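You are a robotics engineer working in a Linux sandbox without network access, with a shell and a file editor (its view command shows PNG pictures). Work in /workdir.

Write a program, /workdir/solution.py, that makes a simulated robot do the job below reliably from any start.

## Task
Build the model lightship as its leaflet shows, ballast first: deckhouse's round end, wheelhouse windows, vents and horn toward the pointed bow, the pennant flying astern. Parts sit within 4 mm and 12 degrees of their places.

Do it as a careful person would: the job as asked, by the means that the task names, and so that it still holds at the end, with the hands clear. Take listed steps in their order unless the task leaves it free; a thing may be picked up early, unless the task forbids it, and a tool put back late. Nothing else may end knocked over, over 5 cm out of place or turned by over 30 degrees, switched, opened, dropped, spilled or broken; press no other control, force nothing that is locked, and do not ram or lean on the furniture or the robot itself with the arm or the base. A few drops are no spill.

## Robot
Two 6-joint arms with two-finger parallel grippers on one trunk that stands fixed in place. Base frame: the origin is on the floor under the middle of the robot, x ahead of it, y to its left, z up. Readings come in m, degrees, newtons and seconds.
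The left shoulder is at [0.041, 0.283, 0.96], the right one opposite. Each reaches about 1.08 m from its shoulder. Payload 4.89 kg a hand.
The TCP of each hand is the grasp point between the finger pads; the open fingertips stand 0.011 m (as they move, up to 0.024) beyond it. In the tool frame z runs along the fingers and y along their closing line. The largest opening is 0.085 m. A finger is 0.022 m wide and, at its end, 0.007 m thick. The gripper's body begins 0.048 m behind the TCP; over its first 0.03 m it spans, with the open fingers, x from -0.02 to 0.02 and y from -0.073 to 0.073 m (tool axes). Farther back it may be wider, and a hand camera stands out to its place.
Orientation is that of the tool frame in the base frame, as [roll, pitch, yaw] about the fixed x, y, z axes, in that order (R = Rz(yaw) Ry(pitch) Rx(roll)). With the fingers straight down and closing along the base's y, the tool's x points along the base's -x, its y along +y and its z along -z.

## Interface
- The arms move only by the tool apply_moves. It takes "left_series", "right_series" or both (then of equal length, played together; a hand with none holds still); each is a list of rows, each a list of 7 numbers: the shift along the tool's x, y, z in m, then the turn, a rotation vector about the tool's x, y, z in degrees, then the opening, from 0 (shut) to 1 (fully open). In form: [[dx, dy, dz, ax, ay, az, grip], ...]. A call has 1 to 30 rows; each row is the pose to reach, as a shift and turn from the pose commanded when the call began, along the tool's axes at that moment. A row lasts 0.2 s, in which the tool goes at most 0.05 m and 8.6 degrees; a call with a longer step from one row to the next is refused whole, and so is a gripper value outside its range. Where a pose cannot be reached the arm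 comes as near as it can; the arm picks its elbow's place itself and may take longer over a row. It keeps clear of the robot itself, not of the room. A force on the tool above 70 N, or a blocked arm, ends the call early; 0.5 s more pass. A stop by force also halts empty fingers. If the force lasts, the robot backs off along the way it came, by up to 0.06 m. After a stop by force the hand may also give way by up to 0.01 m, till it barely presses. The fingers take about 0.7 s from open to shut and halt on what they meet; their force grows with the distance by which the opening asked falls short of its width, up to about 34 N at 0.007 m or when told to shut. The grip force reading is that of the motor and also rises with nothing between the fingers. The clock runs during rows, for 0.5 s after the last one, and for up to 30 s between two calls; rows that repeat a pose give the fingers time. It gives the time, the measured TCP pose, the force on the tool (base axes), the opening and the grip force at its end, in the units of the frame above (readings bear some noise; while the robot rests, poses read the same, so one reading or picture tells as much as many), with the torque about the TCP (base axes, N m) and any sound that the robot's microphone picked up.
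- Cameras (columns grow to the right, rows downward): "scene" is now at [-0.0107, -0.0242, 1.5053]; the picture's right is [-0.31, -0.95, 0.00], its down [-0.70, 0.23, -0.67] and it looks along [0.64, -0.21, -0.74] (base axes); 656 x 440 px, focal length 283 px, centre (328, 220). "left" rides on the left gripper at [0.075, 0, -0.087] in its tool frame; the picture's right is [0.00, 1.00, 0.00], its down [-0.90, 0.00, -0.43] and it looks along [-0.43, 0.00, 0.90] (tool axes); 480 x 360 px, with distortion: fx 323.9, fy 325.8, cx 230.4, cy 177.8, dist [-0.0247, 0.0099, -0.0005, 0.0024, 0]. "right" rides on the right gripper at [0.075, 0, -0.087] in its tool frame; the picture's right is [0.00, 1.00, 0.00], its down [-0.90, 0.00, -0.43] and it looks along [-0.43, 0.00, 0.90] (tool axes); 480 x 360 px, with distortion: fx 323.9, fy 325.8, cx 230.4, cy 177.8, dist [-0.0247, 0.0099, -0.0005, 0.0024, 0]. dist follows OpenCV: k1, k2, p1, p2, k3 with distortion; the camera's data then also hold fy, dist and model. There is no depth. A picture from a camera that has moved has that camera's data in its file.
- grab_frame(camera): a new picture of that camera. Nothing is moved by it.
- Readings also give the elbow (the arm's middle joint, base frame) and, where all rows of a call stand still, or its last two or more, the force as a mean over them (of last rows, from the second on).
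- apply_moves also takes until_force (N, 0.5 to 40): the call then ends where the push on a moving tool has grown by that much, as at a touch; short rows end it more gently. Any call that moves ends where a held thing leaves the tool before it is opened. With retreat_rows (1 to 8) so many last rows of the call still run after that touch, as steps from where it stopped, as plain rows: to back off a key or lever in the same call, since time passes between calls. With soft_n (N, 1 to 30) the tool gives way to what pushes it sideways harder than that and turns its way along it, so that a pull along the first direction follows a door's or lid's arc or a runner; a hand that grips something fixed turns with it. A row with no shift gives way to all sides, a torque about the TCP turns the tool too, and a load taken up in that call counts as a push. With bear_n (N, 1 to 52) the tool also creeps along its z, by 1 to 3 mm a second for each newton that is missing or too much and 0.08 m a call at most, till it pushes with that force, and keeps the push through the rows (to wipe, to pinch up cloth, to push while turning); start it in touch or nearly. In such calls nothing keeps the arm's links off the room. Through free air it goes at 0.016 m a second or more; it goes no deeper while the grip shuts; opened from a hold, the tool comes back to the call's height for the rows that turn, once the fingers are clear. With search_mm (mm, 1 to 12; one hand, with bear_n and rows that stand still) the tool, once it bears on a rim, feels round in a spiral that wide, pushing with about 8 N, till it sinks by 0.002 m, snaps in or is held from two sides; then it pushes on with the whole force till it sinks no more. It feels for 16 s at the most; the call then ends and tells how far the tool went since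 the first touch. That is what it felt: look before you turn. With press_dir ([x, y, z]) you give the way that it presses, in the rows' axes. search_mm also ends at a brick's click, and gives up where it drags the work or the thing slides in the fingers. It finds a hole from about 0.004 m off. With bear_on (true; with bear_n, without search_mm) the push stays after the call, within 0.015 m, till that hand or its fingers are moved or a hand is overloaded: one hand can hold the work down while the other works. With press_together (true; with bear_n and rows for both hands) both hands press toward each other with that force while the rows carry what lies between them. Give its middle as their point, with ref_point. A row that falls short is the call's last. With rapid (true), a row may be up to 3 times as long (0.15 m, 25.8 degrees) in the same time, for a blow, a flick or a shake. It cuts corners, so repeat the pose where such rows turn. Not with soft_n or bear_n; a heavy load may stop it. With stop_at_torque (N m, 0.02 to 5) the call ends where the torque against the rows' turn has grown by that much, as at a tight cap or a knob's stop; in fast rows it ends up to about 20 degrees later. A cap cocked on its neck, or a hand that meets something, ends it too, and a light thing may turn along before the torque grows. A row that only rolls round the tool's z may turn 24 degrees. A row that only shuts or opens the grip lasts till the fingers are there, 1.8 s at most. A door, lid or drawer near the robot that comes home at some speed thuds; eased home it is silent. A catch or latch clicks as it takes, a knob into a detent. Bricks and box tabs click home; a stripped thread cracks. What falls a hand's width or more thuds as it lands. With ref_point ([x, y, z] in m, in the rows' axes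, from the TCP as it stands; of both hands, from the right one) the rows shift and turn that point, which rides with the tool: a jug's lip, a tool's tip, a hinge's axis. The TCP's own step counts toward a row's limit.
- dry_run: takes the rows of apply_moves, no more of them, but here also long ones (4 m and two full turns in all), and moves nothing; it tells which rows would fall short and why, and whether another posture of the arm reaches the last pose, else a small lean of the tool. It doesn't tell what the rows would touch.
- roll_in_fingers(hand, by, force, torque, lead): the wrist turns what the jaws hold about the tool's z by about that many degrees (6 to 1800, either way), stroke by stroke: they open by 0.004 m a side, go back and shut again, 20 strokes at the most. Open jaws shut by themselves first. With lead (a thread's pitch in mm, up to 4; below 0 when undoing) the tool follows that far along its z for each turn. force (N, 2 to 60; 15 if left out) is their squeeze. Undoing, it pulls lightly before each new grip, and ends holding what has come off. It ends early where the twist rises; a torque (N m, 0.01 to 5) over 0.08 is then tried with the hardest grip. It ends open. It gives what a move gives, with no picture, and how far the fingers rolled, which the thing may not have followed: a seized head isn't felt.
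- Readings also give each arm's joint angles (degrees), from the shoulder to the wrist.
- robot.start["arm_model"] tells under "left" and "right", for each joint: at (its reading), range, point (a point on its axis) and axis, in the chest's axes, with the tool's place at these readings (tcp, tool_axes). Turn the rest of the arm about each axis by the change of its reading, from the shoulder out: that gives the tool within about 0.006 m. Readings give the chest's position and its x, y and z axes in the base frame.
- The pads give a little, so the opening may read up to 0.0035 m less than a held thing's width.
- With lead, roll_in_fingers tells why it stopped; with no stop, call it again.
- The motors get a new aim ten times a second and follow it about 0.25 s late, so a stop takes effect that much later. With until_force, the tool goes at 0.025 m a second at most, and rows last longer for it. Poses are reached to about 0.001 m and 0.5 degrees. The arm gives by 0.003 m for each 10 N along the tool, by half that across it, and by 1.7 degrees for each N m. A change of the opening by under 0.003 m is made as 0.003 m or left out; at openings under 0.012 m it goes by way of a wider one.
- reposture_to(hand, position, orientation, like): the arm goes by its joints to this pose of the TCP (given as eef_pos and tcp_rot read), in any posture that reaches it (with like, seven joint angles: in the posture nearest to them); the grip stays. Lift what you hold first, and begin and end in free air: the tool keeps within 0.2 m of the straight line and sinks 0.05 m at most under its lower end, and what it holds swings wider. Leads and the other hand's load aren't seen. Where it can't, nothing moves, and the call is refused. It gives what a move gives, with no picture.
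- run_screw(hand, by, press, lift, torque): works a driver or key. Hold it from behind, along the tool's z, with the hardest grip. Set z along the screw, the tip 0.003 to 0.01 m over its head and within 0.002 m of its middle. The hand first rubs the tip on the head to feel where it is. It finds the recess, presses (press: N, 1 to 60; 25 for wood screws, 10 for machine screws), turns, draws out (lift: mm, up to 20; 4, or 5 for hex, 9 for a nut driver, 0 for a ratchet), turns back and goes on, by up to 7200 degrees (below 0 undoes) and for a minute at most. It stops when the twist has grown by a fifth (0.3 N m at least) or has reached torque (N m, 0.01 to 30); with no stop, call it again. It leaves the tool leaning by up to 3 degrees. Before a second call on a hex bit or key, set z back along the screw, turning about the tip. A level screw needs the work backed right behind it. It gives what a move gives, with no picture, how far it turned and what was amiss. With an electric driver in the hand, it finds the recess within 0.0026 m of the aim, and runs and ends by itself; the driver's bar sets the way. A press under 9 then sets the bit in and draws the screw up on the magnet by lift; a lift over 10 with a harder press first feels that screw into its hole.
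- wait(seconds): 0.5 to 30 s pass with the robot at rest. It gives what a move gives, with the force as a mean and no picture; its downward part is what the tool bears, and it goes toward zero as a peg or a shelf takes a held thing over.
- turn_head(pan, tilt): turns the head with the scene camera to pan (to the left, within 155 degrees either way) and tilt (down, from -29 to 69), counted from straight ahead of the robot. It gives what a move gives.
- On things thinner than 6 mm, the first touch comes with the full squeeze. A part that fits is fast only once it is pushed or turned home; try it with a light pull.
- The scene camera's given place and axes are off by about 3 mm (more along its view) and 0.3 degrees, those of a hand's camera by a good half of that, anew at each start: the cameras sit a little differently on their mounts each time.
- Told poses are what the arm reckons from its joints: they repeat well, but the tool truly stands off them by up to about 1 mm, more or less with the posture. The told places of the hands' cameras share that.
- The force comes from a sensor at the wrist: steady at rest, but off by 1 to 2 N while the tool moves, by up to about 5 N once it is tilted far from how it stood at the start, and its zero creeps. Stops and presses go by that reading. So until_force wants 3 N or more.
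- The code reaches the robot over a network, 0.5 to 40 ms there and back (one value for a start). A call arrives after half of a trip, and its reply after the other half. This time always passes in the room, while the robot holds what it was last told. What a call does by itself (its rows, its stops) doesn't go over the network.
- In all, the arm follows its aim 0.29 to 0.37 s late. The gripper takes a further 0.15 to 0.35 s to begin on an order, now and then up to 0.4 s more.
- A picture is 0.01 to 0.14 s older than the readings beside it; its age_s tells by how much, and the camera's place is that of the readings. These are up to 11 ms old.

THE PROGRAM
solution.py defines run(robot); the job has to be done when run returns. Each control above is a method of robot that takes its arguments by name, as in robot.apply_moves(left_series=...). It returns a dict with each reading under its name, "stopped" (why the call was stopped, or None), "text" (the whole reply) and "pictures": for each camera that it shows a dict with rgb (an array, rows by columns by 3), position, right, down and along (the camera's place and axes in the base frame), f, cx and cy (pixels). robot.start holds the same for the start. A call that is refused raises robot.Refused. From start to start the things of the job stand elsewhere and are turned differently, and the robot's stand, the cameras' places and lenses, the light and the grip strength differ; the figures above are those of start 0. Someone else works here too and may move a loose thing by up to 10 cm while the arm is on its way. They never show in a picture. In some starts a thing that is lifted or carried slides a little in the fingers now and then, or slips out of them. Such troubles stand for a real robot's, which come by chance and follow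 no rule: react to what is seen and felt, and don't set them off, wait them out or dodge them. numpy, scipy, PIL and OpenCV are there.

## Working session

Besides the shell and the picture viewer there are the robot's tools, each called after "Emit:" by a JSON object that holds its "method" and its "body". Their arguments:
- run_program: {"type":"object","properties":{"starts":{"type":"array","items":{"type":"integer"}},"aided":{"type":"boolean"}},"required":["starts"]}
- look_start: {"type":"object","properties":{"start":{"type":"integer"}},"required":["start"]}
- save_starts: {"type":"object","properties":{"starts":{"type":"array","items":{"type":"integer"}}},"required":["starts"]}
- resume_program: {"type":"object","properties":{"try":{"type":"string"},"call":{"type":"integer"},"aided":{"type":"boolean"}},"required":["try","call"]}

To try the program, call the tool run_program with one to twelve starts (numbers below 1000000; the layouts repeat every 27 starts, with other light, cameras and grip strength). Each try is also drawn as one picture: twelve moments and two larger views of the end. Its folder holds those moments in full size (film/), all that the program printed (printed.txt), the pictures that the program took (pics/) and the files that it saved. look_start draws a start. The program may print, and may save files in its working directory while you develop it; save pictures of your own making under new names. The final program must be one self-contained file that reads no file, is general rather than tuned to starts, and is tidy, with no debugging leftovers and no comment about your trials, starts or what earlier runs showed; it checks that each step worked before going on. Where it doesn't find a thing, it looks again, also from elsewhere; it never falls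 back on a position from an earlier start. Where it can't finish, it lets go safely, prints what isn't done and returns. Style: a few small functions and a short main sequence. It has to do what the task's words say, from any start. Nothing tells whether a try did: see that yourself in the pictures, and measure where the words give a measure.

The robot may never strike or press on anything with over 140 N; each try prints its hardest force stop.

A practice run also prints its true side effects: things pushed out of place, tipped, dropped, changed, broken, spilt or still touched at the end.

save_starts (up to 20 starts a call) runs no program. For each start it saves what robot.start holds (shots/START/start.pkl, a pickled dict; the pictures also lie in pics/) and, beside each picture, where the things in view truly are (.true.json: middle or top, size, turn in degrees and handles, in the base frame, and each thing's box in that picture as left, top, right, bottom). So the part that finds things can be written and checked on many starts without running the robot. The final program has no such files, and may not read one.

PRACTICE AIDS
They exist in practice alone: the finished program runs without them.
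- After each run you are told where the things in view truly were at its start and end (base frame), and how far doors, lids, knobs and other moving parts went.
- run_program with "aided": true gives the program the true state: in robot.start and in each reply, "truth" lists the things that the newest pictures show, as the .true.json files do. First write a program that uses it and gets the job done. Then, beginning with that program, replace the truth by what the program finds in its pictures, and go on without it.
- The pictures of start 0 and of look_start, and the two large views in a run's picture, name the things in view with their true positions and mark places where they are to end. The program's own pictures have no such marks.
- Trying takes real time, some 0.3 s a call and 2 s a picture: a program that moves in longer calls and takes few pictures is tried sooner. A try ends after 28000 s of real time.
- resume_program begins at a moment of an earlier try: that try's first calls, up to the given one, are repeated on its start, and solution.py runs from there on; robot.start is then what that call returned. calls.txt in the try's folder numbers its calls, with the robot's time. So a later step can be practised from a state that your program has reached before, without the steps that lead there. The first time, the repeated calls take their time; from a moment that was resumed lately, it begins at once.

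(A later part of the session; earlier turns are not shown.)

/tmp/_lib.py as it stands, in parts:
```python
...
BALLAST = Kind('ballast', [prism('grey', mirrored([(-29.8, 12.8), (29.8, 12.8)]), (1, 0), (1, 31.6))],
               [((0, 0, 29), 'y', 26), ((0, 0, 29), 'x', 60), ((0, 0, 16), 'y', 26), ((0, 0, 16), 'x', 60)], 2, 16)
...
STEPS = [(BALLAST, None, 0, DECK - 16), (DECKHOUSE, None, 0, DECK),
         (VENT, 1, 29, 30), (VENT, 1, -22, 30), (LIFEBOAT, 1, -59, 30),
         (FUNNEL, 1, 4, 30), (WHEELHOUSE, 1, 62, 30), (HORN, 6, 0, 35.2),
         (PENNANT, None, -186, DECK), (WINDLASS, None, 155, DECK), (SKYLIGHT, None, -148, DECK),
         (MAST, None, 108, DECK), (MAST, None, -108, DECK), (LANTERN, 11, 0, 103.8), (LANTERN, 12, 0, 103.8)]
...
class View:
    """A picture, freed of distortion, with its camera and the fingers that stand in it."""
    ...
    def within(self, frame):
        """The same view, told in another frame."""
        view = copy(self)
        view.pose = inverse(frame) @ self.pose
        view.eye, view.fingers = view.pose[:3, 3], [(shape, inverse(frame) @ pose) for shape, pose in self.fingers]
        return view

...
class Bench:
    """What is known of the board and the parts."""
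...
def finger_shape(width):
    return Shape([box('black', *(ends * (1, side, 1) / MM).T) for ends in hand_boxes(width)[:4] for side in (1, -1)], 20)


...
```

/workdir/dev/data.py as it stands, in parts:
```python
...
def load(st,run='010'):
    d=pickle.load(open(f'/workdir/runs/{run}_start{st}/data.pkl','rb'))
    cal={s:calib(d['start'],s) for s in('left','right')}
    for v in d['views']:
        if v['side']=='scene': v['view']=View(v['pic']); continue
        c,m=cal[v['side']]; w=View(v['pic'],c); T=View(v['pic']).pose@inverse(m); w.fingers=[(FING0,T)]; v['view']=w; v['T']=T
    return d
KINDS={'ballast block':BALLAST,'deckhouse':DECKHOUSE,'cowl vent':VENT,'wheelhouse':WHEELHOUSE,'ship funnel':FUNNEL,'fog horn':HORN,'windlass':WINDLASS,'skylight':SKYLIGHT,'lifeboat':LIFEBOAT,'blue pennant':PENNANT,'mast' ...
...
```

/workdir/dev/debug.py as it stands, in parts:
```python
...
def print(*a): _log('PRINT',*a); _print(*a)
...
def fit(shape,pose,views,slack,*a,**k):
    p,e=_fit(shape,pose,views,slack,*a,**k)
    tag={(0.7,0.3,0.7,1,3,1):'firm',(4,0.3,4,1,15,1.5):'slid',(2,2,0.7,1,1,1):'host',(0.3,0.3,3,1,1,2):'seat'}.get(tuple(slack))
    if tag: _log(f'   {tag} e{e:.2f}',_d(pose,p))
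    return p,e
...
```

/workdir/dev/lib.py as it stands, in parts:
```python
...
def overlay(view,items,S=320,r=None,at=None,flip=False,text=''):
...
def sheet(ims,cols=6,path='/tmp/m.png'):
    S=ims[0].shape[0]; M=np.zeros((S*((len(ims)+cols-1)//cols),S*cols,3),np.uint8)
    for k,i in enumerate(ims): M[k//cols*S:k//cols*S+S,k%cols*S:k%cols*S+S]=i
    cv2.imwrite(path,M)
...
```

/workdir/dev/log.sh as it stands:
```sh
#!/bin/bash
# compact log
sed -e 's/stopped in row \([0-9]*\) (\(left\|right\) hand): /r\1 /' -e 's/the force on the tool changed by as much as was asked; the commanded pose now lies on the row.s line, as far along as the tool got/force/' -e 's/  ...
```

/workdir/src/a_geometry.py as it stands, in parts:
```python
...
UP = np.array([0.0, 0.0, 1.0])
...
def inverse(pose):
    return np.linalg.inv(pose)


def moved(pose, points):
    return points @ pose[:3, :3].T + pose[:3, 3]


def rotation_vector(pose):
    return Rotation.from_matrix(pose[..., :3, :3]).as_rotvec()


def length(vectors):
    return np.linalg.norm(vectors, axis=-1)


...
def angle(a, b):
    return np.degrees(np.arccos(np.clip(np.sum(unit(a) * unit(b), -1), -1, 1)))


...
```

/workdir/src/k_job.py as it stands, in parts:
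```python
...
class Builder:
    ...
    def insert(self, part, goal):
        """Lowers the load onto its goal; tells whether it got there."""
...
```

Emit:
{"method": "run_program", "body": {"starts": [108,109,110,111,112,113], "aided": true}}

```text
start 108: the program ran to its end; ended at 1266 s after 755 calls; force stops 0; side effects: ship skylight is still touched; picture: runs/013_start108/film.png
truly, at the start (base frame, m): ballast block middle [0.992, 0.238, 0.762], turned 5.0 degrees; deckhouse middle [0.813, -0.523, 0.76], turned -102.0 degrees; blue pennant middle [0.67, 0.151, 0.783], turned -54.0 degrees; skylight middle [0.752, 0.172, 0.762], turned 57.0 degrees; mast middle [0.725, 0.287, 0.814], turned -94.0 degrees; lifeboat middle [0.75, 0.029, 0.754], turned -102.0 degrees; cowl vent middle [0.624, -0.069, 0.77], turned 10.0 degrees; ship funnel middle [0.882, -0.46, 0.782], turned 153.0 degrees; cowl vent middle [0.623, -0.33, 0.77], turned 115.0 degrees; wheelhouse middle [0.643, -0.19, 0.763], turned -4.0 degrees; mast middle [0.676, -0.461, 0.815], turned -94.0 degrees; fog horn middle [0.717, -0.388, 0.753], turned 151.0 degrees; windlass middle [0.75, -0.395, 0.765], turned -61.0 degrees; masthead lantern middle [0.907, 0.228, 0.764], turned -147.0 degrees; masthead lantern middle [0.956, 0.184, 0.764], turned 155.0 degrees; lightship hull middle [0.82, -0.09, 0.791], turned -94.0 degrees
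truly, at the end (base frame, m): deckhouse middle [0.821, -0.09, 0.841], turned -94.0 degrees; blue pennant middle [0.834, 0.11, 0.851], turned -94.0 degrees; skylight middle [0.753, 0.172, 0.762], turned 57.0 degrees; mast middle [0.725, 0.287, 0.814], turned -94.0 degrees; lifeboat middle [0.825, -0.032, 0.86], turned -94.0 degrees; cowl vent middle [0.823, -0.068, 0.868], turned -93.0 degrees; ship funnel middle [0.821, -0.094, 0.88], turned -179.0 degrees; cowl vent middle [0.819, -0.119, 0.868], turned -93.0 degrees; wheelhouse middle [0.816, -0.152, 0.868], turned -94.0 degrees; mast middle [0.676, -0.461, 0.815], turned -94.0 degrees; fog horn middle [0.815, -0.157, 0.9], turned -94.0 degrees; windlass middle [0.81, -0.244, 0.833], turned 87.0 degrees; masthead lantern middle [0.957, 0.184, 0.764], turned 155.0 degrees; lightship hull middle [0.82, -0.09, 0.791], turned -94.0 degrees; lightship project board middle [0.88, -0.093, 0.753], turned -94.0 degrees; blue child t-shirt middle [0.838, 0.46, 0.762], its own corners (two of the hem, then the upper outer ends) [[0.786, 0.44, 0.743], [0.842, 0.466, 0.742], [0.866, 0.396, 0.741], [0.802, 0.578, 0.741]], the middle of its top edge [0.885, 0.492, 0.742], 22% lying open
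cowl vent: it does not go into its seat
cowl vent: it does not go into its seat
cowl vent: the right arm stopped short: stopped in row 5 (right hand): the held thing left the tool; the commanded pose is now the measured one
cowl vent: it does not go into its seat
lifeboat: it does not go into its seat
lifeboat: the right arm stopped short: stopped in row 9 (right hand): the held thing left the tool; the commanded pose is now the measured one
skylight: the grasp missed
skylight: the grasp missed
too many mishaps

start 109: the program ran to its end; ended at 1194 s after 729 calls; force stops 0; side effects: none; picture: runs/013_start109/film.png
truly, at the start (base frame, m): ballast block middle [0.599, 0.132, 0.761], turned 12.0 degrees; deckhouse middle [0.793, -0.441, 0.761], turned 96.0 degrees; blue pennant middle [0.647, 0.28, 0.783], turned -55.0 degrees; skylight middle [0.942, 0.251, 0.762], turned 66.0 degrees; mast middle [0.689, 0.36, 0.814], turned -92.0 degrees; lifeboat middle [0.642, -0.009, 0.762], turned 32.0 degrees; cowl vent middle [0.711, 0.198, 0.77], turned -110.0 degrees; ship funnel middle [0.574, -0.318, 0.776], turned -32.0 degrees; cowl vent middle [0.623, 0.229, 0.77], turned -132.0 degrees; wheelhouse middle [0.617, -0.178, 0.763], turned 6.0 degrees; mast middle [0.666, -0.39, 0.815], turned -92.0 degrees; fog horn middle [0.715, -0.28, 0.756], turned -92.0 degrees; windlass middle [0.755, -0.272, 0.765], turned 12.0 degrees; masthead lantern middle [0.959, 0.309, 0.764], turned 113.0 degrees; masthead lantern middle [0.86, 0.303, 0.764], turned -134.0 degrees; blue child t-shirt middle [0.796, 0.537, 0.762], its own corners (two of the hem, then the upper outer ends) [[0.745, 0.515, 0.743], [0.8, 0.542, 0.742], [0.827, 0.474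, 0.741], [0.756, 0.653, 0.741]], the middle of its top edge [0.842, 0.57, 0.742], 22% lying open
truly, at the end (base frame, m): deckhouse middle [0.798, -0.014, 0.841], turned -92.0 degrees; blue pennant middle [0.804, 0.187, 0.851], turned -92.0 degrees; skylight middle [0.802, 0.134, 0.83], turned -92.0 degrees; mast middle [0.801, 0.094, 0.874], turned -121.0 degrees; lifeboat middle [0.801, 0.045, 0.86], turned -92.0 degrees; cowl vent middle [0.796, -0.042, 0.868], turned -93.0 degrees; ship funnel middle [0.798, -0.018, 0.88], turned -11.0 degrees; cowl vent middle [0.799, 0.009, 0.868], turned -92.0 degrees; wheelhouse middle [0.795, -0.075, 0.868], turned -93.0 degrees; mast middle [0.794, -0.121, 0.874], turned -76.0 degrees; fog horn middle [0.794, -0.081, 0.9], turned -93.0 degrees; windlass middle [0.793, -0.168, 0.833], turned 88.0 degrees; masthead lantern middle [0.801, 0.095, 0.947], turned 119.0 degrees; masthead lantern middle [0.794, -0.121, 0.947], turned -83.0 degrees
lifeboat: it does not go into its seat
lifeboat: it does not go into its seat
lifeboat: it does not go into its seat
lifeboat: it does not go into its seat
The lightship is built.

start 110: the program ran to its end; ended at 1244 s after 720 calls; force stops 0; side effects: none; picture: runs/013_start110/film.png
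truly, at the start (base frame, m): ballast block middle [0.691, 0.299, 0.762], turned 90.0 degrees; deckhouse middle [0.801, -0.391, 0.761], turned -52.0 degrees; blue pennant middle [0.801, 0.314, 0.783], turned 116.0 degrees; skylight middle [0.564, 0.285, 0.762], turned -100.0 degrees; mast middle [0.628, 0.343, 0.814], turned -84.0 degrees; lifeboat middle [0.616, 0.064, 0.762], turned 112.0 degrees; cowl vent middle [0.695, 0.12, 0.77], turned 118.0 degrees; ship funnel middle [0.647, -0.406, 0.782], turned 160.0 degrees; cowl vent middle [0.628, -0.332, 0.77], turned -23.0 degrees; wheelhouse middle [0.914, -0.29, 0.77], turned 31.0 degrees; mast middle [0.704, -0.403, 0.815], turned -84.0 degrees; fog horn middle [0.773, -0.274, 0.756], turned -7.0 degrees; windlass middle [0.627, -0.139, 0.764], turned -158.0 degrees; masthead lantern middle [0.558, 0.117, 0.761], turned 29.0 degrees; masthead lantern middle [0.879, 0.264, 0.764], turned 119.0 degrees; blue child t-shirt middle [0.711, 0.532, 0.762], its own corners (two of the hem, then the upper outer ends) [[0.664, 0.504, 0.743], [0.715, 0.538, 0.742], [0.75, 0.474, 0.741], [0.656, 0.642, 0.741]], the middle of its top edge [0.753, 0.572, 0.742], 22% lying open
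truly, at the end (base frame, m): deckhouse middle [0.786, -0.013, 0.841], turned -84.0 degrees; blue pennant middle [0.765, 0.185, 0.851], turned -84.0 degrees; skylight middle [0.77, 0.134, 0.83], turned 96.0 degrees; mast middle [0.774, 0.094, 0.874], turned -103.0 degrees; lifeboat middle [0.78, 0.045, 0.86], turned 96.0 degrees; cowl vent middle [0.784, 0.01, 0.868], turned -84.0 degrees; ship funnel middle [0.786, -0.017, 0.88], turned -167.0 degrees; cowl vent middle [0.788, -0.041, 0.868], turned -84.0 degrees; wheelhouse middle [0.791, -0.074, 0.868], turned -84.0 degrees; mast middle [0.796, -0.12, 0.874], turned -41.0 degrees; fog horn middle [0.791, -0.08, 0.9], turned -84.0 degrees; windlass middle [0.8, -0.167, 0.833], turned 96.0 degrees; masthead lantern middle [0.796, -0.12, 0.947], turned -48.0 degrees; masthead lantern middle [0.879, 0.264, 0.764], turned 119.0 degrees
ballast: the grasp missed
ballast: it has moved
lantern: it is not to be found
Not in place: lantern, lantern.

start 111: the program ran to its end; ended at 778 s after 478 calls; force stops 0; side effects: none; picture: runs/013_start111/film.png
truly, at the start (base frame, m): ballast block middle [0.793, 0.155, 0.762], turned 113.0 degrees; deckhouse middle [0.526, -0.544, 0.76], turned -90.0 degrees; blue pennant middle [0.678, 0.182, 0.783], turned -36.0 degrees; skylight middle [0.6, 0.089, 0.762], turned 72.0 degrees; mast middle [0.65, 0.232, 0.814], turned -94.0 degrees; lifeboat middle [0.56, 0.032, 0.762], turned -106.0 degrees; cowl vent middle [0.682, 0.061, 0.77], turned 76.0 degrees; ship funnel middle [0.547, -0.368, 0.782], turned 23.0 degrees; cowl vent middle [0.699, -0.417, 0.771], turned -15.0 degrees; wheelhouse middle [0.647, -0.506, 0.77], turned 53.0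 degrees; mast middle [0.599, -0.516, 0.815], turned -94.0 degrees; fog horn middle [0.549, -0.241, 0.756], turned -113.0 degrees; windlass middle [0.801, -0.439, 0.765], turned 84.0 degrees; masthead lantern middle [0.861, 0.133, 0.764], turned -32.0 degrees; masthead lantern middle [0.709, 0.099, 0.764], turned 52.0 degrees; lightship hull middle [0.745, -0.145, 0.791], turned -94.0 degrees
truly, at the end (base frame, m): deckhouse middle [0.745, -0.146, 0.841], turned -94.0 degrees; blue pennant middle [0.758, 0.054, 0.851], turned -94.0 degrees; skylight middle [0.754, 0.003, 0.83], turned 86.0 degrees; mast middle [0.752, -0.037, 0.874], turned -109.0 degrees; lifeboat middle [0.749, -0.087, 0.86], turned -94.0 degrees; cowl vent middle [0.747, -0.123, 0.868], turned -94.0 degrees; ship funnel middle [0.745, -0.15, 0.88], turned 44.0 degrees; cowl vent middle [0.743, -0.174, 0.868], turned -94.0 degrees; wheelhouse middle [0.74, -0.207, 0.868], turned -94.0 degrees; mast middle [0.737, -0.253, 0.874], turned -72.0 degrees; fog horn middle [0.74, -0.213, 0.9], turned -94.0 degrees; windlass middle [0.734, -0.299, 0.833], turned 86.0 degrees; masthead lantern middle [0.752, -0.037, 0.947], turned -44.0 degrees; masthead lantern middle [0.738, -0.253, 0.947], turned 54.0 degrees
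wheelhouse: the right arm stopped short: stopped in row 9 (right hand): the held thing left the tool; the commanded pose is now the measured one
The lightship is built.

start 112: the program ran to its end; ended at 1417 s after 864 calls; force stops 0; side effects: ship lantern2 is still touched; picture: runs/013_start112/film.png
truly, at the start (base frame, m): ballast block middle [0.581, 0.323, 0.762], turned -25.0 degrees; deckhouse middle [0.847, -0.344, 0.761], turned -85.0 degrees; blue pennant middle [0.586, 0.121, 0.777], turned 116.0 degrees; skylight middle [0.619, 0.224, 0.762], turned -179.0 degrees; mast middle [0.652, 0.341, 0.814], turned -85.0 degrees; lifeboat middle [0.624, 0.022, 0.762], turned 112.0 degrees; cowl vent middle [0.705, -0.001, 0.77], turned -180.0 degrees; ship funnel middle [0.786, -0.414, 0.782], turned 13.0 degrees; cowl vent middle [0.663, -0.38, 0.753], turned -84.0 degrees; wheelhouse middle [0.945, -0.355, 0.77], turned 46.0 degrees; mast middle [0.712, -0.407, 0.815], turned -85.0 degrees; fog horn middle [0.652, -0.269, 0.756], turned 5.0 degrees; windlass middle [0.601, -0.12, 0.758], turned 80.0 degrees; masthead lantern middle [0.88, 0.321, 0.764], turned 30.0 degrees; masthead lantern middle [0.694, 0.27, 0.764], turned 108.0 degrees; lightship hull middle [0.801, -0.019, 0.791], turned -85.0 degrees
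truly, at the end (base frame, m): deckhouse middle [0.802, -0.019, 0.841], turned -87.0 degrees; blue pennant middle [0.786, 0.181, 0.851], turned -85.0 degrees; skylight middle [0.79, 0.129, 0.83], turned -85.0 degrees; mast middle [0.793, 0.089, 0.874], turned -92.0 degrees; lifeboat middle [0.798, 0.04, 0.86], turned 93.0 degrees; cowl vent middle [0.8, 0.003, 0.868], turned -87.0 degrees; ship funnel middle [0.802, -0.023, 0.88], turned 23.0 degrees; cowl vent middle [0.803, -0.047, 0.868], turned -86.0 degrees; wheelhouse middle [0.805, -0.08, 0.868], turned -87.0 degrees; mast middle [0.81, -0.126, 0.874], turned -67.0 degrees; fog horn middle [0.805, -0.086, 0.9], turned -87.0 degrees; windlass middle [0.813, -0.173, 0.833], turned 95.0 degrees; masthead lantern middle [0.812, -0.128, 0.976], turned -124.0 degrees; lightship hull middle [0.802, -0.019, 0.791], turned -85.0 degrees; lightship project board middle [0.861, -0.014, 0.753], turned -85.0 degrees; lightship leaflet middle [1.016, -0.002, 0.879], turned -86.0 degrees
lifeboat: it does not go into its seat
lifeboat: it does not go into its seat
lifeboat: it does not go into its seat
lifeboat: it does not go into its seat
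lifeboat: it does not go into its seat
lifeboat: it does not go into its seat
lifeboat: it does not go into its seat
lantern: it does not go into its seat
too many mishaps

start 113: the program ran to its end; ended at 891 s after 551 calls; force stops 0; side effects: ship boat is still touched; picture: runs/013_start113/film.png
truly, at the start (base frame, m): ballast block middle [0.866, 0.367, 0.762], turned -62.0 degrees; deckhouse middle [0.779, -0.303, 0.761], turned 121.0 degrees; blue pennant middle [0.674, 0.386, 0.783], turned -91.0 degrees; skylight middle [0.5, 0.443, 0.756], turned 113.0 degrees; mast middle [0.593, 0.443, 0.814], turned -84.0 degrees; lifeboat middle [0.649, 0.298, 0.754], turned -72.0 degrees; cowl vent middle [0.556, 0.073, 0.77], turned -19.0 degrees; ship funnel middle [0.735, -0.188, 0.782], turned 110.0 degrees; cowl vent middle [0.532, 0.128, 0.764], turned -74.0 degrees; wheelhouse middle [0.872, -0.249, 0.77], turned 143.0 degrees; mast middle [0.669, -0.303, 0.815], turned -84.0 degrees; fog horn middle [0.791, -0.158, 0.756], turned 60.0 degrees; windlass middle [0.627, -0.187, 0.764], turned -10.0 degrees; masthead lantern middle [0.864, 0.461, 0.764], turned -52.0 degrees; masthead lantern middle [0.529, 0.342, 0.764], turned 65.0 degrees; blue child t-shirt middle [0.676, 0.632, 0.762], its own corners (two of the hem, then the upper outer ends) [[0.629, 0.604, 0.743], [0.68, 0.638, 0.742], [0.715, 0.574, 0.741], [0.621, 0.742, 0.741]], the middle of its top edge [0.718, 0.672, 0.742], 22% lying open
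truly, at the end (base frame, m): deckhouse middle [0.75, 0.087, 0.841], turned -86.0 degrees; blue pennant middle [0.674, 0.386, 0.783], turned -91.0 degrees; lifeboat middle [0.746, 0.151, 0.899], turned -86.0 degrees; cowl vent middle [0.752, 0.059, 0.868], turned -86.0 degrees; ship funnel middle [0.735, -0.188, 0.782], turned 110.0 degrees; cowl vent middle [0.749, 0.11, 0.868], turned -86.0 degrees; wheelhouse middle [0.872, -0.249, 0.77], turned 143.0 degrees; mast middle [0.669, -0.303, 0.815], turned -84.0 degrees; fog horn middle [0.791, -0.158, 0.756], turned 60.0 degrees; windlass middle [0.627, -0.187, 0.764], turned -10.0 degrees; masthead lantern middle [0.53, 0.342, 0.764], turned 65.0 degrees; lightship hull middle [0.75, 0.087, 0.791], turned -84.0 degrees; lightship project board middle [0.81, 0.093, 0.753], turned -84.0 degrees; lightship leaflet middle [0.965, 0.109, 0.879], turned -84.0 degrees
ballast: it has moved
lifeboat: it does not go into its seat
lifeboat: it does not go into its seat
lifeboat: it does not go into its seat
lifeboat: it does not go into its seat
lifeboat: it does not go into its seat
lifeboat: it does not go into its seat
lifeboat: it does not go into its seat
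too many mishaps
```

```bash
cd /workdir && ls runs/013_start108 runs/013_start108/pics | head -20; cat > dev/rec.py <<'E'
import sys,os,json; sys.path.insert(0,'/workdir/dev')
from data import *
from PIL import Image
NAMES={v:k for k,v in KINDS.items()}
class Run:
    def __init__(s,name):
        s.d=glob.glob(f'/workdir/runs/*{name}')[-1] if '_' in str(name) else sorted(glob.glob(f'/workdir/runs/*start{name}'))[-1]
        s.rec=pickle.load(open(s.d+'/rec.pkl','rb'))
        fs=sorted((int(os.path.basename(f).split('_')[0]),f) for f in glob.glob(s.d+'/pics/*.png') if 'scene' not in f)
        s.files=[f for n,f in fs if n>0]
        assert len(s.files)>=len(s.rec),(len(s.files),len(s.rec))
    def pic(s,k):
        p=json.load(open(s.files[k][:-4]+'.json')); p['rgb']=np.array(Image.open(s.files[k]).convert('RGB')); return p
    def view(s,k):
        r=s.rec[k]; return View(s.pic(k),r['corr'],[(finger_shape(round(r['width'],3)),r['tool'])])
    def bench(s,k):
        r=s.rec[k]; B=Bench(); B.board=r['board']
        for p,(pose,seated,held) in zip(B.parts,r['parts']): p.pose,p.seated,p.held=pose,seated,held
        return B
    def held(s,k):
        return next((STEPS[i][0] for i,p in enumerate(s.rec[k]['parts']) if p[2]),None)
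    def truth(s,k,kind,near):
        ts=[t for t in s.rec[k]['truth'] or [] if t['name']==NAMES[kind]]
        return min(ts,key=lambda t:length(np.array(t['centre'])-near),default=None)
E
cat runs/013_start108/pics/003*.json; python3 - <<'E'
import sys; sys.path.insert(0,'/workdir/dev')
from rec import *
R=Run(108); print(len(R.rec),len(R.files)); print(str(R.rec[20]['truth'])[:600])
E
```

```text
runs/013_start108:
calls.txt
film
film.png
log.txt
pics
printed.txt
rec.pkl
solution.py

runs/013_start108/pics:
000_left.json
000_left.png
000_right.json
000_right.png
000_scene.json
000_scene.png
005_left.json
005_left.png
009_left.json
159 159
[{'name': 'ballast block', 'centre': [0.687, -0.096, 0.812], 'size': [0.06, 0.026, 0.032], 'yaw': 180.0, 'tilt': 180, 'foot_top_z': [0.796, 0.828]}, {'name': 'deckhouse', 'centre': [0.813, -0.523, 0.76], 'size': [0.17, 0.05, 0.03], 'yaw': -102.0, 'tilt': 4, 'foot_top_z': [0.74, 0.781]}, {'name': 'blue pennant', 'centre': [0.67, 0.151, 0.783], 'size': [0.04, 0.012, 0.074], 'yaw': -54.0, 'tilt': 0, 'foot_top_z': [0.746, 0.82]}, {'name': 'skylight', 'centre': [0.752, 0.172, 0.762], 'size': [0.034, 0.03, 0.032], 'yaw': 57.0, 'tilt': 0, 'foot_top_z': [0.746, 0.778]}, {'name': 'mast', 'centre': [0.7cat: 'runs/013_start108/pics/003*.json': No such file or directory
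```

```bash
cd /workdir && export OMP_NUM_THREADS=1 && cat > dev/inhand.py <<'E'
import sys; sys.path.insert(0,'/workdir/dev')
from rec import *
def cases(name):
    R=Run(name); last=None
    for k,r in enumerate(R.rec):
        if r['load'] is not None and 'aim' in r['tag']:
            first=last is None or not np.array_equal(last,r['nominal']); last=r['nominal']
            yield R,k,first
if __name__=='__main__':
  for name in sys.argv[1:]:
    for R,k,first in cases(name):
        if not first: continue
        r=R.rec[k]; kind=R.held(k); sh=kind.shape; nom=r['tool']@r['nominal']; c=moved(nom,sh.middle); t=R.truth(k,kind,c)
        if not t: print(name,k,kind.name,'no truth'); continue
        d=(np.array(t['centre'])-c)@r['tool'][:3,:3]*1000
        v=[R.view(k).within(r['tool'])]
        p,e=fit(sh,r['nominal'],v,(0.7,0.3,0.7,1,3,1),spreads=(1.5,.8,.4,.3))
        d2=(np.array(t['centre'])-moved(r['tool']@p,sh.middle))@r['tool'][:3,:3]*1000
        rv=np.degrees(rotation_vector(p@inverse(r['nominal'])))
        tt=min(t['tilt'],180-t['tilt']) if kind is BALLAST else t['tilt']
        if length(d)>1.6 or length(d2)>1.6 or abs(tt-angle(nom[:3,2],UP))>2 or length(rv)>2.5:
          print(name,k,kind.name,f"w{r['width']*1000:.0f} lean{angle(r['tool'][:3,2],-UP):.0f}",'true-nom',d.round(1),'tilt',tt,f'nom {angle(nom[:3,2],UP):.0f}','| fit err',d2.round(1),'rot',rv.round(1),f'e{e:.2f}')
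E
python3 dev/inhand.py 108 109 110 111 112 113 | sed 's/  */ /g'
```

```text
108 15 ballast w60 lean45 true-nom [-0.7 0.1 2. ] tilt 86 nom 90 | fit err [0.3 0.4 0.9] rot [-0.4 0.2 -0.3] e0.68
108 37 cowl vent w14 lean1 true-nom [-0.5 0.1 -1.2] tilt 1 nom 1 | fit err [-0.5 0.2 -1.9] rot [1.1 0.1 0.9] e0.69
108 46 cowl vent w14 lean1 true-nom [-0.5 -0.4 -1.4] tilt 1 nom 1 | fit err [-0.4 -0.5 -1.6] rot [1.1 0.2 0.6] e0.74
108 75 cowl vent w14 lean0 true-nom [-0.4 -0.5 -1.2] tilt 1 nom 0 | fit err [-0.6 -0.6 -1.4] rot [ 1.1 -0.1 0.3] e0.76
108 91 lifeboat w20 lean0 true-nom [-0.5 -0.4 -1. ] tilt 2 nom 0 | fit err [-0.4 -0.7 -1. ] rot [ 0.5 -3.3 -1. ] e0.72
108 110 lifeboat w20 lean0 true-nom [ 0.2 -0.2 -0.5] tilt 2 nom 0 | fit err [ 0.3 -0.5 -0.6] rot [ 0.5 -3.3 -0.8] e0.76
108 116 funnel w22 lean1 true-nom [-0.3 -0.6 -1.8] tilt 1 nom 1 | fit err [-0.2 -0.3 -1.4] rot [ 0.8 0.5 -0. ] e0.79
108 128 fog horn w30 lean8 true-nom [ 0.9 -0.1 -2.5] tilt 94 nom 94 | fit err [ 0.3 -0.3 -1.6] rot [ 0.4 0.3 -2.1] e0.76
108 138 fog horn w28 lean30 true-nom [-2. 0.1 -0.5] tilt 4 nom 1 | fit err [-0.8 -0.4 -0.1] rot [1.5 2.6 0.1] e0.66
109 20 ballast w26 lean45 true-nom [-0.7 0.5 -1.4] tilt 0 nom 0 | fit err [-0.3 0.4 -1.6] rot [0.2 0.9 0.1] e0.77
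109 37 cowl vent w14 lean1 true-nom [ 1.4 0. -0.3] tilt 3 nom 1 | fit err [ 0.4 0.2 -0.8] rot [-1. 4.8 -0.1] e0.79
109 76 lifeboat w20 lean0 true-nom [0.7 0.7 0.2] tilt 3 nom 0 | fit err [0.7 0.5 0.2] rot [-0.5 0.5 0.1] e0.75
109 85 lifeboat w20 lean0 true-nom [ 0.1 0.1 -0.2] tilt 3 nom 0 | fit err [ 0.5 0. -0.2] rot [-0.5 -1.6 -0.8] e0.76
109 105 fog horn w12 lean4 true-nom [ 0.9 -0.3 -1.2] tilt 43 nom 43 | fit err [ 1.5 -0.5 -1.4] rot [ 0. -0.1 -0. ] e0.72
109 116 pennant w12 lean15 true-nom [0.1 0.5 2.4] tilt 2 nom 0 | fit err [-0.2 -0.2 2. ] rot [ 1.5 -0.2 -0. ] e0.84
109 122 windlass w16 lean0 true-nom [-0.3 0.1 -0.9] tilt 0 nom 0 | fit err [-0.3 -0. -0.6] rot [ 0.3 -5.1 -0.1] e0.61
109 146 lantern w24 lean15 true-nom [ 0.2 0.3 -0.3] tilt 1 nom 0 | fit err [ 0.2 0.2 -0.1] rot [ -0. -10.3 -0.2] e0.69
110 33 ballast w26 lean45 true-nom [-2.1 -0.7 -1.7] tilt 85 nom 90 | fit err [-1.1 -0.8 -1.1] rot [0.3 6.5 0.2] e0.78
110 38 ballast w26 lean45 true-nom [ 0.9 -0.8 -0.4] tilt 1 nom 0 | fit err [ 2.1 -0.6 1.4] rot [-0.2 -2.3 -0.1] e0.78
110 49 deckhouse w50 lean0 true-nom [-0.1 0.8 -1.4] tilt 1 nom 0 | fit err [-1.2 0.9 -1.3] rot [0.1 0.5 0.1] e0.80
110 55 cowl vent w14 lean1 true-nom [-0.8 -0.4 -2.2] tilt 1 nom 1 | fit err [-0.6 -0.5 -2. ] rot [0.5 0.3 0.3] e0.75
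110 67 lifeboat w20 lean0 true-nom [-0.1 0.2 0.1] tilt 3 nom 0 | fit err [-0.1 -0.2 -0.1] rot [ 0.6 -2.8 -0.7] e0.70
110 85 fog horn w12 lean17 true-nom [-0.2 -0.6 -1.6] tilt 43 nom 43 | fit err [-0.7 -0.5 -1.2] rot [-0.1 0.5 0.2] e0.80
110 96 pennant w12 lean0 true-nom [ 0.5 -0.4 2.7] tilt 1 nom 0 | fit err [ 0.5 -0.2 2.3] rot [-0.6 0.4 -0.4] e0.77
110 126 lantern w24 lean30 true-nom [ 0. 0.4 -2.6] tilt 5 nom 0 | fit err [ 0.2 0.4 -2.2] rot [-0.1 -1.2 -0. ] e0.78
111 15 ballast w26 lean0 true-nom [ 0. 0.6 -1.6] tilt 1 nom 0 | fit err [ 0.4 0.7 -1.7] rot [-0.2 0.3 0.1] e0.79
111 39 lifeboat w20 lean1 true-nom [ 1. 0.7 -0.8] tilt 4 nom 1 | fit err [ 1.5 0.4 -0.7] rot [-0.2 -3.9 -1. ] e0.75
111 56 wheelhouse w40 lean45 true-nom [ 1.4 -0.5 0.7] tilt 0 nom 0 | fit err [ 1.2 -0.7 0.4] rot [0.1 0.6 0.2] e0.80
111 84 skylight w30 lean15 true-nom [ 1.2 -0.3 -1.6] tilt 1 nom 0 | fit err [ 0.8 -0.4 -1.7] rot [0.1 0.5 0.3] e0.77
111 96 mast w16 lean0 true-nom [ 0.4 1.4 -1.3] tilt 0 nom 0 | fit err [ 0. 1.2 -1.5] rot [-0.3 0.2 0. ] e0.77
111 108 lantern w23 lean0 true-nom [ 0.7 1.1 -1.8] tilt 1 nom 0 | fit err [ 0.3 1.2 -1.9] rot [-0. 0. 0.] e0.77
112 15 ballast w26 lean0 true-nom [-0.5 0.1 2.9] tilt 1 nom 0 | fit err [-0.5 0.5 0.5] rot [-0.3 0.1 -0.1] e0.80
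112 44 lifeboat w20 lean0 true-nom [ 0.1 0.7 -0.9] tilt 5 nom 0 | fit err [ 0.2 1.1 -1.2] rot [-1.6 0.6 -0.1] e0.75
112 58 lifeboat w20 lean0 true-nom [-0.7 -0.2 -0.1] tilt 2 nom 0 | fit err [-0.4 -0.1 0.1] rot [-0.3 -3.1 -0.4] e0.72
112 67 lifeboat w20 lean0 true-nom [ 0.1 0.9 -0.9] tilt 5 nom 0 | fit err [ 0.7 1.6 -0.9] rot [-2.1 1. 0.1] e0.76
112 81 lifeboat w20 lean0 true-nom [-0.8 -0. 1.2] tilt 2 nom 0 | fit err [-0.8 0.4 1.2] rot [-0.5 -2.9 -0.7] e0.72
112 141 pennant w12 lean0 true-nom [-0.6 -0.1 2.4] tilt 0 nom 0 | fit err [-0.2 -0.2 2.3] rot [-0.3 0.4 -0.1] e0.75
112 170 mast w16 lean0 true-nom [-1.6 0.2 7.1] tilt 0 nom 0 | fit err [-2.2 0.5 6.7] rot [-0.2 0.7 -0. ] e0.64
112 176 lantern w23 lean15 true-nom [-3. -0.2 -0.8] tilt 2 nom 0 | fit err [-0.2 -0.4 0.3] rot [ 0.1 2.4 -0.1] e0.83
113 54 lifeboat w20 lean0 true-nom [-0.2 0.2 0.7] tilt 0 nom 0 | fit err [-0.3 0.2 0.4] rot [-0.1 -3.9 -0.1] e0.66
113 63 lifeboat w20 lean1 true-nom [ 0.4 0.4 -0.7] tilt 2 nom 1 | fit err [ 0.1 0.3 -1.2] rot [-0.1 -3.7 -0.3] e0.68
```

```bash
cd /workdir && export OMP_NUM_THREADS=1 && cat > dev/showhand.py <<'E'
import sys; sys.path.insert(0,'/workdir/dev')
from rec import *
ims=[]
for a in sys.argv[1:]:
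    n,k=a.split(':'); R=Run(n); k=int(k); r=R.rec[k]; sh=R.held(k).shape; v=R.view(k).within(r['tool'])
    p,e=fit(sh,r['nominal'],[v],(0.7,0.3,0.7,1,3,1),spreads=(1.5,.8,.4,.3))
    ims.append(overlay(v,[(sh,r['nominal'])],S=400,text=a))
sheet(ims,4 if len(ims)>6 else 3)
E
python3 dev/showhand.py 113:54 112:58 112:44 109:76 109:146 108:37 112:170 109:122
```

```text
(no output)
```

View /tmp/m.png

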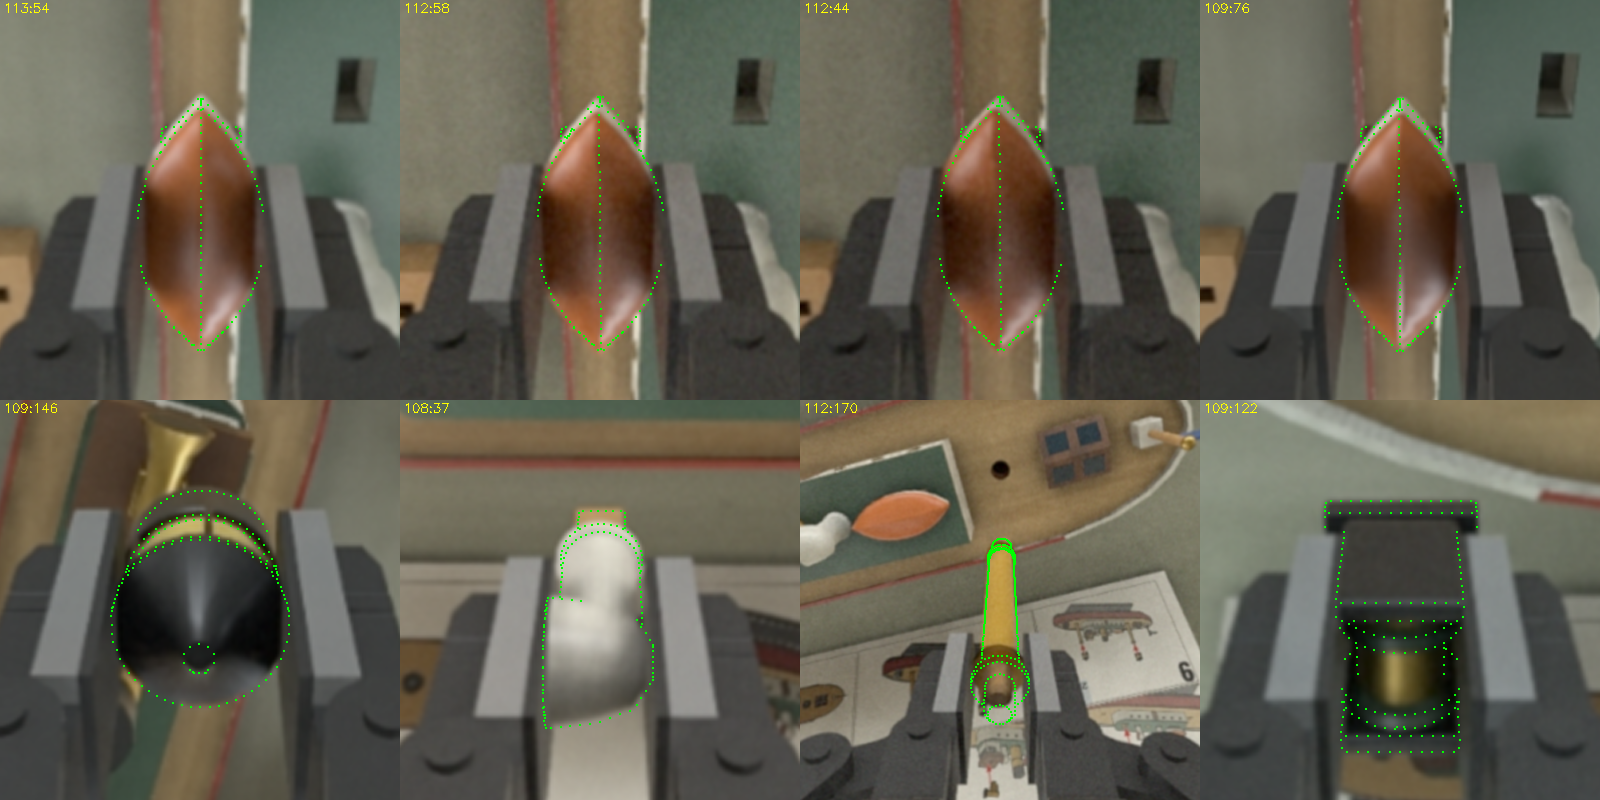

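```bash
cd /workdir && dev/log.sh 013_start108 150 | grep -v -e ' search ' -e ' seat e' -e ' board e' -e ' slid ' -e pregrasp -e ' firm ' -e 'stop: r.* force' | sed -n 1,125p
```

```text
[48 88 166 v13] PLAN ballast L cost 13.5 (grasp 5.5 w60) lean 45,45 tilt 180 from [-338.73 151.21 15.83] STOP at [-35.97 -136.03 12.99] tilt 90 8s
[55 108 199 v14] taken w60.1 [-0.24 -0. -0.91]
[64 125 237 v16] inserted True [-0.5 -0.06 0.32]mm [-0.17 0.07 0.05]d [0.6, -1.8, -3.9]
[72 136 262 v18] PLAN ballast R cost 9.3 (grasp 3.9 w60) lean 45,45 tilt 90 from [-19.42 -135.26 12.52] STOP at [-20. -135.01 0. ] tilt 0 5s
[81 162 295 v19] taken w60.1 [-0.04 0. -0.75]
[90 178 330 v21] inserted True [-0.36 0.51 -0.49]mm [-0.2 -0.03 -0.3 ]d [1.4, 1.3, -1.2]
[98 191 356 v23] PLAN ballast R cost 2.0 (grasp 0.6 w26) lean 1,0 tilt 1 from [-20.5 -135.32 15.35] 1s
[105 206 384 v24] taken w26.0 [0.8 0. 0.54]
[113 218 419 v26] inserted True [0.02 0.24 -0.01]mm [0.36 -0.09 -0.24]d [-0.7, 0.1, -1.6]
[117 222 431 v27] SEATED ballast [0.09 -0.03 -0.69]mm [-0.06 0.21 -0.29]d
[123 233 452 v29] PLAN deckhouse R cost 0.6 (grasp 0.0 w50) lean 4,0 tilt 4 from [433.73 20.7 12.87] 2s
[130 251 486 v30] taken w50.0 [0.26 0. -0.62]
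[138 263 526 v32] inserted True [0.36 0.85 -0.04]mm [0.24 -0.13 0.03]d [-0.3, 0.6, -0.2]
[142 268 537 v33] SEATED deckhouse [0.3 0.36 -0.4 ]mm [-1.03 -0.05 0.01]d
[148 276 554 v35] PLAN cowl vent R cost 0.8 (grasp 0.0 w15) lean 0,1 tilt 0 from [253.27 -181.06 25. ] 2s
[155 290 579 v36] taken w14.5 [-0.24 0. -0.22]
[162 300 598 v38] host e0.84 [-0.26 -0.4 0.59]mm [0.26 0.09 -0.09]d
[164 303 612 v38] inserted False [-0.02 -0.61 11.66]mm [0.07 0.27 -0.17]d [-0.6, 0.8, 0.5]
[171 309 627 v40] host e0.84 [-0.07 0.43 0.11]mm [0.13 -0.07 0.19]d
[173 313 644 v40] inserted False [-0.26 0.28 18.79]mm [-0.12 -0.21 0.34]d [0.0, 0.8, 0.4]
[180 318 660 v42] host e0.85 [-0.04 -0.46 -0.16]mm [0.01 0.08 0.03]d
[182 322 673 v42] inserted False [-0.84 -0.19 18.78]mm [-0.07 -0.32 0.11]d [0.2, 0.4, 0.7]
[183 323 677 v42] PRINT cowl vent: it does not go into its seat
[183 323 677 v42] MISHAP cowl vent
[198 348 733 v44] PLAN cowl vent R cost 0.8 (grasp 0.0 w15) lean 0,0 tilt 0 from [252.37 -179.24 24.51] 0s
[205 360 754 v45] taken w14.5 [-0.48 0. -0.01]
[212 370 775 v47] host e0.84 [-0.45 -0.31 0.09]mm [0.01 0.01 0.02]d
[214 373 786 v47] inserted False [-0.48 0.54 14.93]mm [0.12 0.07 0.18]d [0.7, 0.0, -0.5]
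[221 379 799 v49] host e0.85 [-0.08 -0.09 0.16]mm [-0.04 -0.11 -0.06]d
[223 383 810 v49] inserted False [-0.21 0.62 14.38]mm [0.2 0.14 -0.07]d [0.6, 0.8, -0.1]
[230 388 825 v51] host e0.85 [0.05 -0.05 -0.09]mm [0.07 0.01 -0. ]d
[232 392 835 v51] inserted False [0.2 0.4 15.1]mm [-0.14 -0.3 0.07]d [-0.1, 0.3, 1.2]
[233 393 840 v51] PRINT cowl vent: it does not go into its seat
[233 393 840 v51] MISHAP cowl vent
[248 418 891 v53] PLAN cowl vent R cost 0.8 (grasp 0.0 w15) lean 0,0 tilt 0 from [252.56 -179.24 24.55] 0s
[255 431 911 v54] taken w14.5 [0.53 0. -0.56]
[256 432 917 v54] stop: r5 the held thing left the tool; the commanded pose is now the measured one [0.1, 0.0, 0.0] | 
[256 432 917 v54] PRINT cowl vent: the right arm stopped short: r5 the held thing left the tool; the commanded pose is now the measured one
[256 432 917 v54] MISHAP cowl vent
[271 452 949 v58] PLAN cowl vent R cost 0.8 (grasp 0.0 w15) lean 1,0 tilt 1 from [250.18 -175.97 24.92] 0s
[279 467 973 v59] taken w14.5 [0.5 0. -0.01]
[286 477 997 v61] host e0.85 [0.27 0.09 -0.07]mm [-0.03 -0.12 -0.04]d
[288 480 1010 v61] inserted False [-0.69 -0.69 14.99]mm [0.02 0.14 0.06]d [0.0, 0.4, 0.2]
[295 486 1027 v63] host e0.85 [0.03 0.52 -0.12]mm [-0.03 0.08 0.17]d
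[297 490 1042 v63] inserted False [-0.77 -0.3 15.03]mm [-0.22 0.1 -0.21]d [0.2, 0.1, 0.1]
[304 496 1054 v65] host e0.85 [0.16 0.04 -0.06]mm [0.04 -0.03 -0.03]d
[306 499 1063 v65] inserted False [-0.4 -0.48 14.99]mm [-0. -0.01 -0.12]d [-0.5, 0.5, -1.2]
[307 500 1067 v65] PRINT cowl vent: it does not go into its seat
[307 500 1067 v65] MISHAP cowl vent
[322 525 1107 v67] PLAN cowl vent R cost 0.8 (grasp 0.0 w15) lean 0,1 tilt 0 from [250.23 -174.68 24.61] 0s
[329 538 1130 v68] taken w14.5 [0.38 0. 0.8 ]
[336 547 1152 v70] host e0.85 [-0.19 -0.02 0.05]mm [0.02 -0.02 -0.08]d
[338 552 1167 v70] inserted True [-0.26 0.12 -1.35]mm [0.33 -0.12 0.3 ]d [0.1, 0.1, 9.5]
[342 556 1179 v71] SEATED cowl vent [-0.05 -0.2 -0.97]mm [-0.19 0.1 0.8 ]d
[348 564 1192 v73] PLAN cowl vent R cost 0.3 (grasp 0.0 w15) lean 1,1 tilt 1 from [-8.17 -197.28 24.93] 0s
[356 579 1217 v74] taken w14.5 [-0.25 0. -0.1 ]
[362 587 1236 v76] host e0.84 [-0.45 0.15 0.11]mm [-0.06 -0.05 -0.01]d
[364 592 1259 v76] inserted True [-0.09 0.42 -0.48]mm [0.12 0.24 0.06]d [-0.5, -0.4, 1.3]
[368 596 1270 v77] SEATED cowl vent [-0.34 -0.22 -0.7 ]mm [-0.21 -0.06 1.14]d
[374 604 1288 v79] PLAN lifeboat R cost 5.7 (grasp 3.3 w49) lean 13,13 tilt 77 from [-113.25 -78.01 7.6 ] STOP at [-13.69 -175.29 6.77] tilt 77 5s
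[383 631 1328 v80] taken w48.1 [0.42 0. 0.28]
[391 643 1359 v82] inserted True [-0.28 -0.35 -0.5 ]mm [-0.03 0.03 0.21]d [1.0, 0.1, 0.3]
[399 654 1384 v84] PLAN lifeboat R cost 9.4 (grasp 5.3 w49) lean 32,45 tilt 77 from [-10.34 -175.32 6.83] STOP at [-10. -175. 12.] tilt 0 5s
[407 675 1419 v85] taken w48.1 [0.45 0. -0.22]
[416 690 1457 v87] inserted True [-0.3 0.01 0.45]mm [0.06 -0.16 0.1 ]d [1.4, 1.6, 2.5]
[424 702 1480 v89] PLAN lifeboat R cost 0.9 (grasp 0.6 w21) lean 0,1 tilt 0 from [-11.16 -174.49 15.25] 0s
[431 712 1500 v90] taken w19.9 [0.58 0. -0.48]
[437 720 1518 v92] host e0.82 [0.26 -0.12 0.06]mm [-0.15 0.01 -0.1 ]d
[439 724 1531 v92] inserted False [-0.54 -0.04 5.15]mm [0.08 -0.03 0.13]d [0.4, 0.9, 0.6]
[446 732 1549 v94] host e0.83 [0.16 0.4 0.13]mm [0.27 -0.17 -0.13]d
[448 736 1563 v94] inserted False [-0.8 -0.18 5.07]mm [-0.02 0.29 -0.25]d [-0.2, 0.0, 1.0]
[455 743 1581 v96] host e0.81 [-0.02 0.08 0.47]mm [0.21 -0.03 0.01]d
[457 747 1592 v96] inserted False [-0.51 0.29 4.59]mm [-0.09 0.33 -0. ]d [0.4, 1.0, 0.8]
[458 749 1596 v96] PRINT lifeboat: it does not go into its seat
[458 749 1596 v96] MISHAP lifeboat
[472 772 1642 v98] PLAN lifeboat R cost 1.0 (grasp 0.6 w21) lean 2,0 tilt 2 from [-9.15 -177.89 15.36] 0s
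[479 785 1667 v99] taken w19.5 [0.35 0. 0.51]
[480 788 1674 v99] stop: r9 the held thing left the tool; the commanded pose is now the measured one [-0.5, 0.3, -0.5] | 
[480 788 1674 v99] PRINT lifeboat: the right arm stopped short: r9 the held thing left the tool; the commanded pose is now the measured one
[480 788 1674 v99] MISHAP lifeboat
[495 808 1715 v103] PLAN lifeboat L cost 9.0 (grasp 3.9 w49) lean 32,45 tilt 77 from [-1.76 -195.1 7.74] STOP at [-10. -175. 12.] tilt 0 7s
[504 836 1760 v104] taken w48.1 [0.07 -0. 0.37]
[513 851 1797 v106] inserted True [0.26 -0.29 -0.37]mm [-0.19 0.14 -0.25]d [0.0, -1.6, -0.6]
[521 862 1824 v108] PLAN lifeboat R cost 0.9 (grasp 0.6 w21) lean 0,1 tilt 0 from [-11.13 -175.7 15.97] 0s
[530 881 1858 v109] taken w19.5 [0.15 0. -0.34]
[536 889 1873 v111] host e0.81 [1. -0.95 -0.3 ]mm [-0.25 -0.01 -0.24]d
[538 893 1890 v111] inserted True [-0.1 0.23 0.2 ]mm [0.37 0.08 -0.19]d [0.4, 0.3, -0.4]
[542 897 1900 v112] SEATED lifeboat [0.27 0.2 1.15]mm [-0.26 1.22 0.08]d
[548 906 1913 v114] PLAN funnel R cost 0.2 (grasp 0.0 w22) lean 0,1 tilt 0 from [365.6 86.37 37.02] 0s
[555 917 1930 v115] taken w22.1 [0.53 0. 0.07]
[561 924 1948 v117] host e0.85 [-0.63 0.7 0.15]mm [0. 0.16 -0.2 ]d
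[563 929 1969 v117] inserted True [-0.75 -0.45 0.14]mm [0.09 0.39 0.29]d [-0.3, 0.8, -0.1]
[567 933 1981 v118] SEATED funnel [0.11 -0.29 -0.45]mm [0.24 0.19 0.09]d
[573 941 1995 v120] PLAN wheelhouse R cost 5.3 (grasp 0.6 w40) lean 41,45 tilt 86 from [111.6 -170.75 17.08] 1s
[580 956 2027 v121] taken w39.9 [-0.26 0. 0.21]
[587 967 2060 v123] host e0.84 [-0.51 0.09 0.26]mm [0.19 -0.08 0.08]d
[589 972 2079 v123] inserted True [-0.74 -0.59 -0.2 ]mm [-0.12 0.09 -0.3 ]d [-0.8, 1.4, -1.3]
[593 976 2093 v124] SEATED wheelhouse [0.18 -0.13 -0.33]mm [0.82 0.2 -0.19]d
[600 987 2110 v126] PLAN fog horn R cost 10.6 (grasp 7.2 w30) lean 7,7 tilt 94 from [304.46 -83.03 5.19] STOP at [-18.28 -180.68 7.85] tilt 94 1s
[607 1001 2138 v127] taken w30.4 [-0.1 0. 0. ]
[616 1017 2183 v129] inserted True [-0.44 -3.15 -0.04]mm [-0.31 0.07 -0.2 ]d [-3.3, -0.5, 9.6]
[624 1028 2214 v131] PLAN fog horn R cost 14.0 (grasp 5.3 w28) lean 60,30 tilt 89 from [-9.89 -175.21 7.34] STOP at [-300. -120. 20.] tilt 0 3s
[632 1047 2246 v132] taken w28.3 [0.46 0. 0.72]
[641 1064 2288 v134] inserted True [0.27 -0.31 -0.6 ]mm [-0.18 -0.21 -0.27]d [0.7, 0.7, 0.5]
[652 1087 2327 v136] PLAN fog horn L cost 4.5 (grasp 1.4 w28) lean 30,30 tilt 0 from [-305.94 -120.15 28.26] 0s
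[659 1102 2360 v137] taken w27.9 [0.08 -0. -0.07]
[666 1116 2394 v139] host e0.80 [0.53 0.19 -0.34]mm [-0.04 0.2 0.34]d
[668 1120 2408 v139] inserted True [-0.54 -0. -4.9 ]mm [0.11 0.07 0.08]d [-0.8, -0.6, 2.4]
[672 1124 2429 v140] SEATED fog horn [-0.11 0.01 -0.76]mm [0.09 -0.4 -0.46]d
[678 1132 2442 v142] PLAN pennant L cost 3.7 (grasp 2.5 w12) lean 14,15 tilt 1 from [-230.02 -166.24 38.94] 1s
[685 1145 2462 v143] taken w12.0 [0.59 0. -0.8 ]
[693 1156 2493 v145] inserted True [0.2 -0.14 0.53]mm [0.22 0.31 -0.12]d [0.1, 0.7, 1.9]
[697 1160 2506 v146] SEATED pennant [-0.23 0.18 -0.39]mm [-0.25 0.13 0.21]d
[706 1177 2529 v148] PLAN windlass R cost 1.6 (grasp 0.6 w24) lean 1,0 tilt 1 from [309.15 -50.06 18.56] 1s
[713 1189 2553 v149] taken w23.9 [-0.37 0. -0.12]
[722 1205 2593 v151] inserted True [0.27 -0.25 -0. ]mm [-0.3 -0.11 0.33]d [-0.5, 0.2, 0.5]
[726 1209 2611 v152] SEATED windlass [-0.02 0.07 0.42]mm [-0.32 -0.05 0. ]d
[733 1224 2634 v154] PLAN skylight L cost 7.2 (grasp 5.0 w30) lean 1,0 tilt 1 from [-257.15 -85.05 16.23] 2s
[739 1238 2663 v155] PRINT skylight: the grasp missed
[739 1238 2663 v155] MISHAP skylight
[748 1251 2717 v157] PLAN skylight L cost 6.6 (grasp 5.0 w30) lean 1,0 tilt 1 from [-256.88 -84.97 16.66] 1s
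[755 1266 2745 v158] PRINT skylight: the grasp missed
[755 1266 2745 v158] MISHAP skylight
[755 1266 2745 v158] PRINT too many mishaps
```

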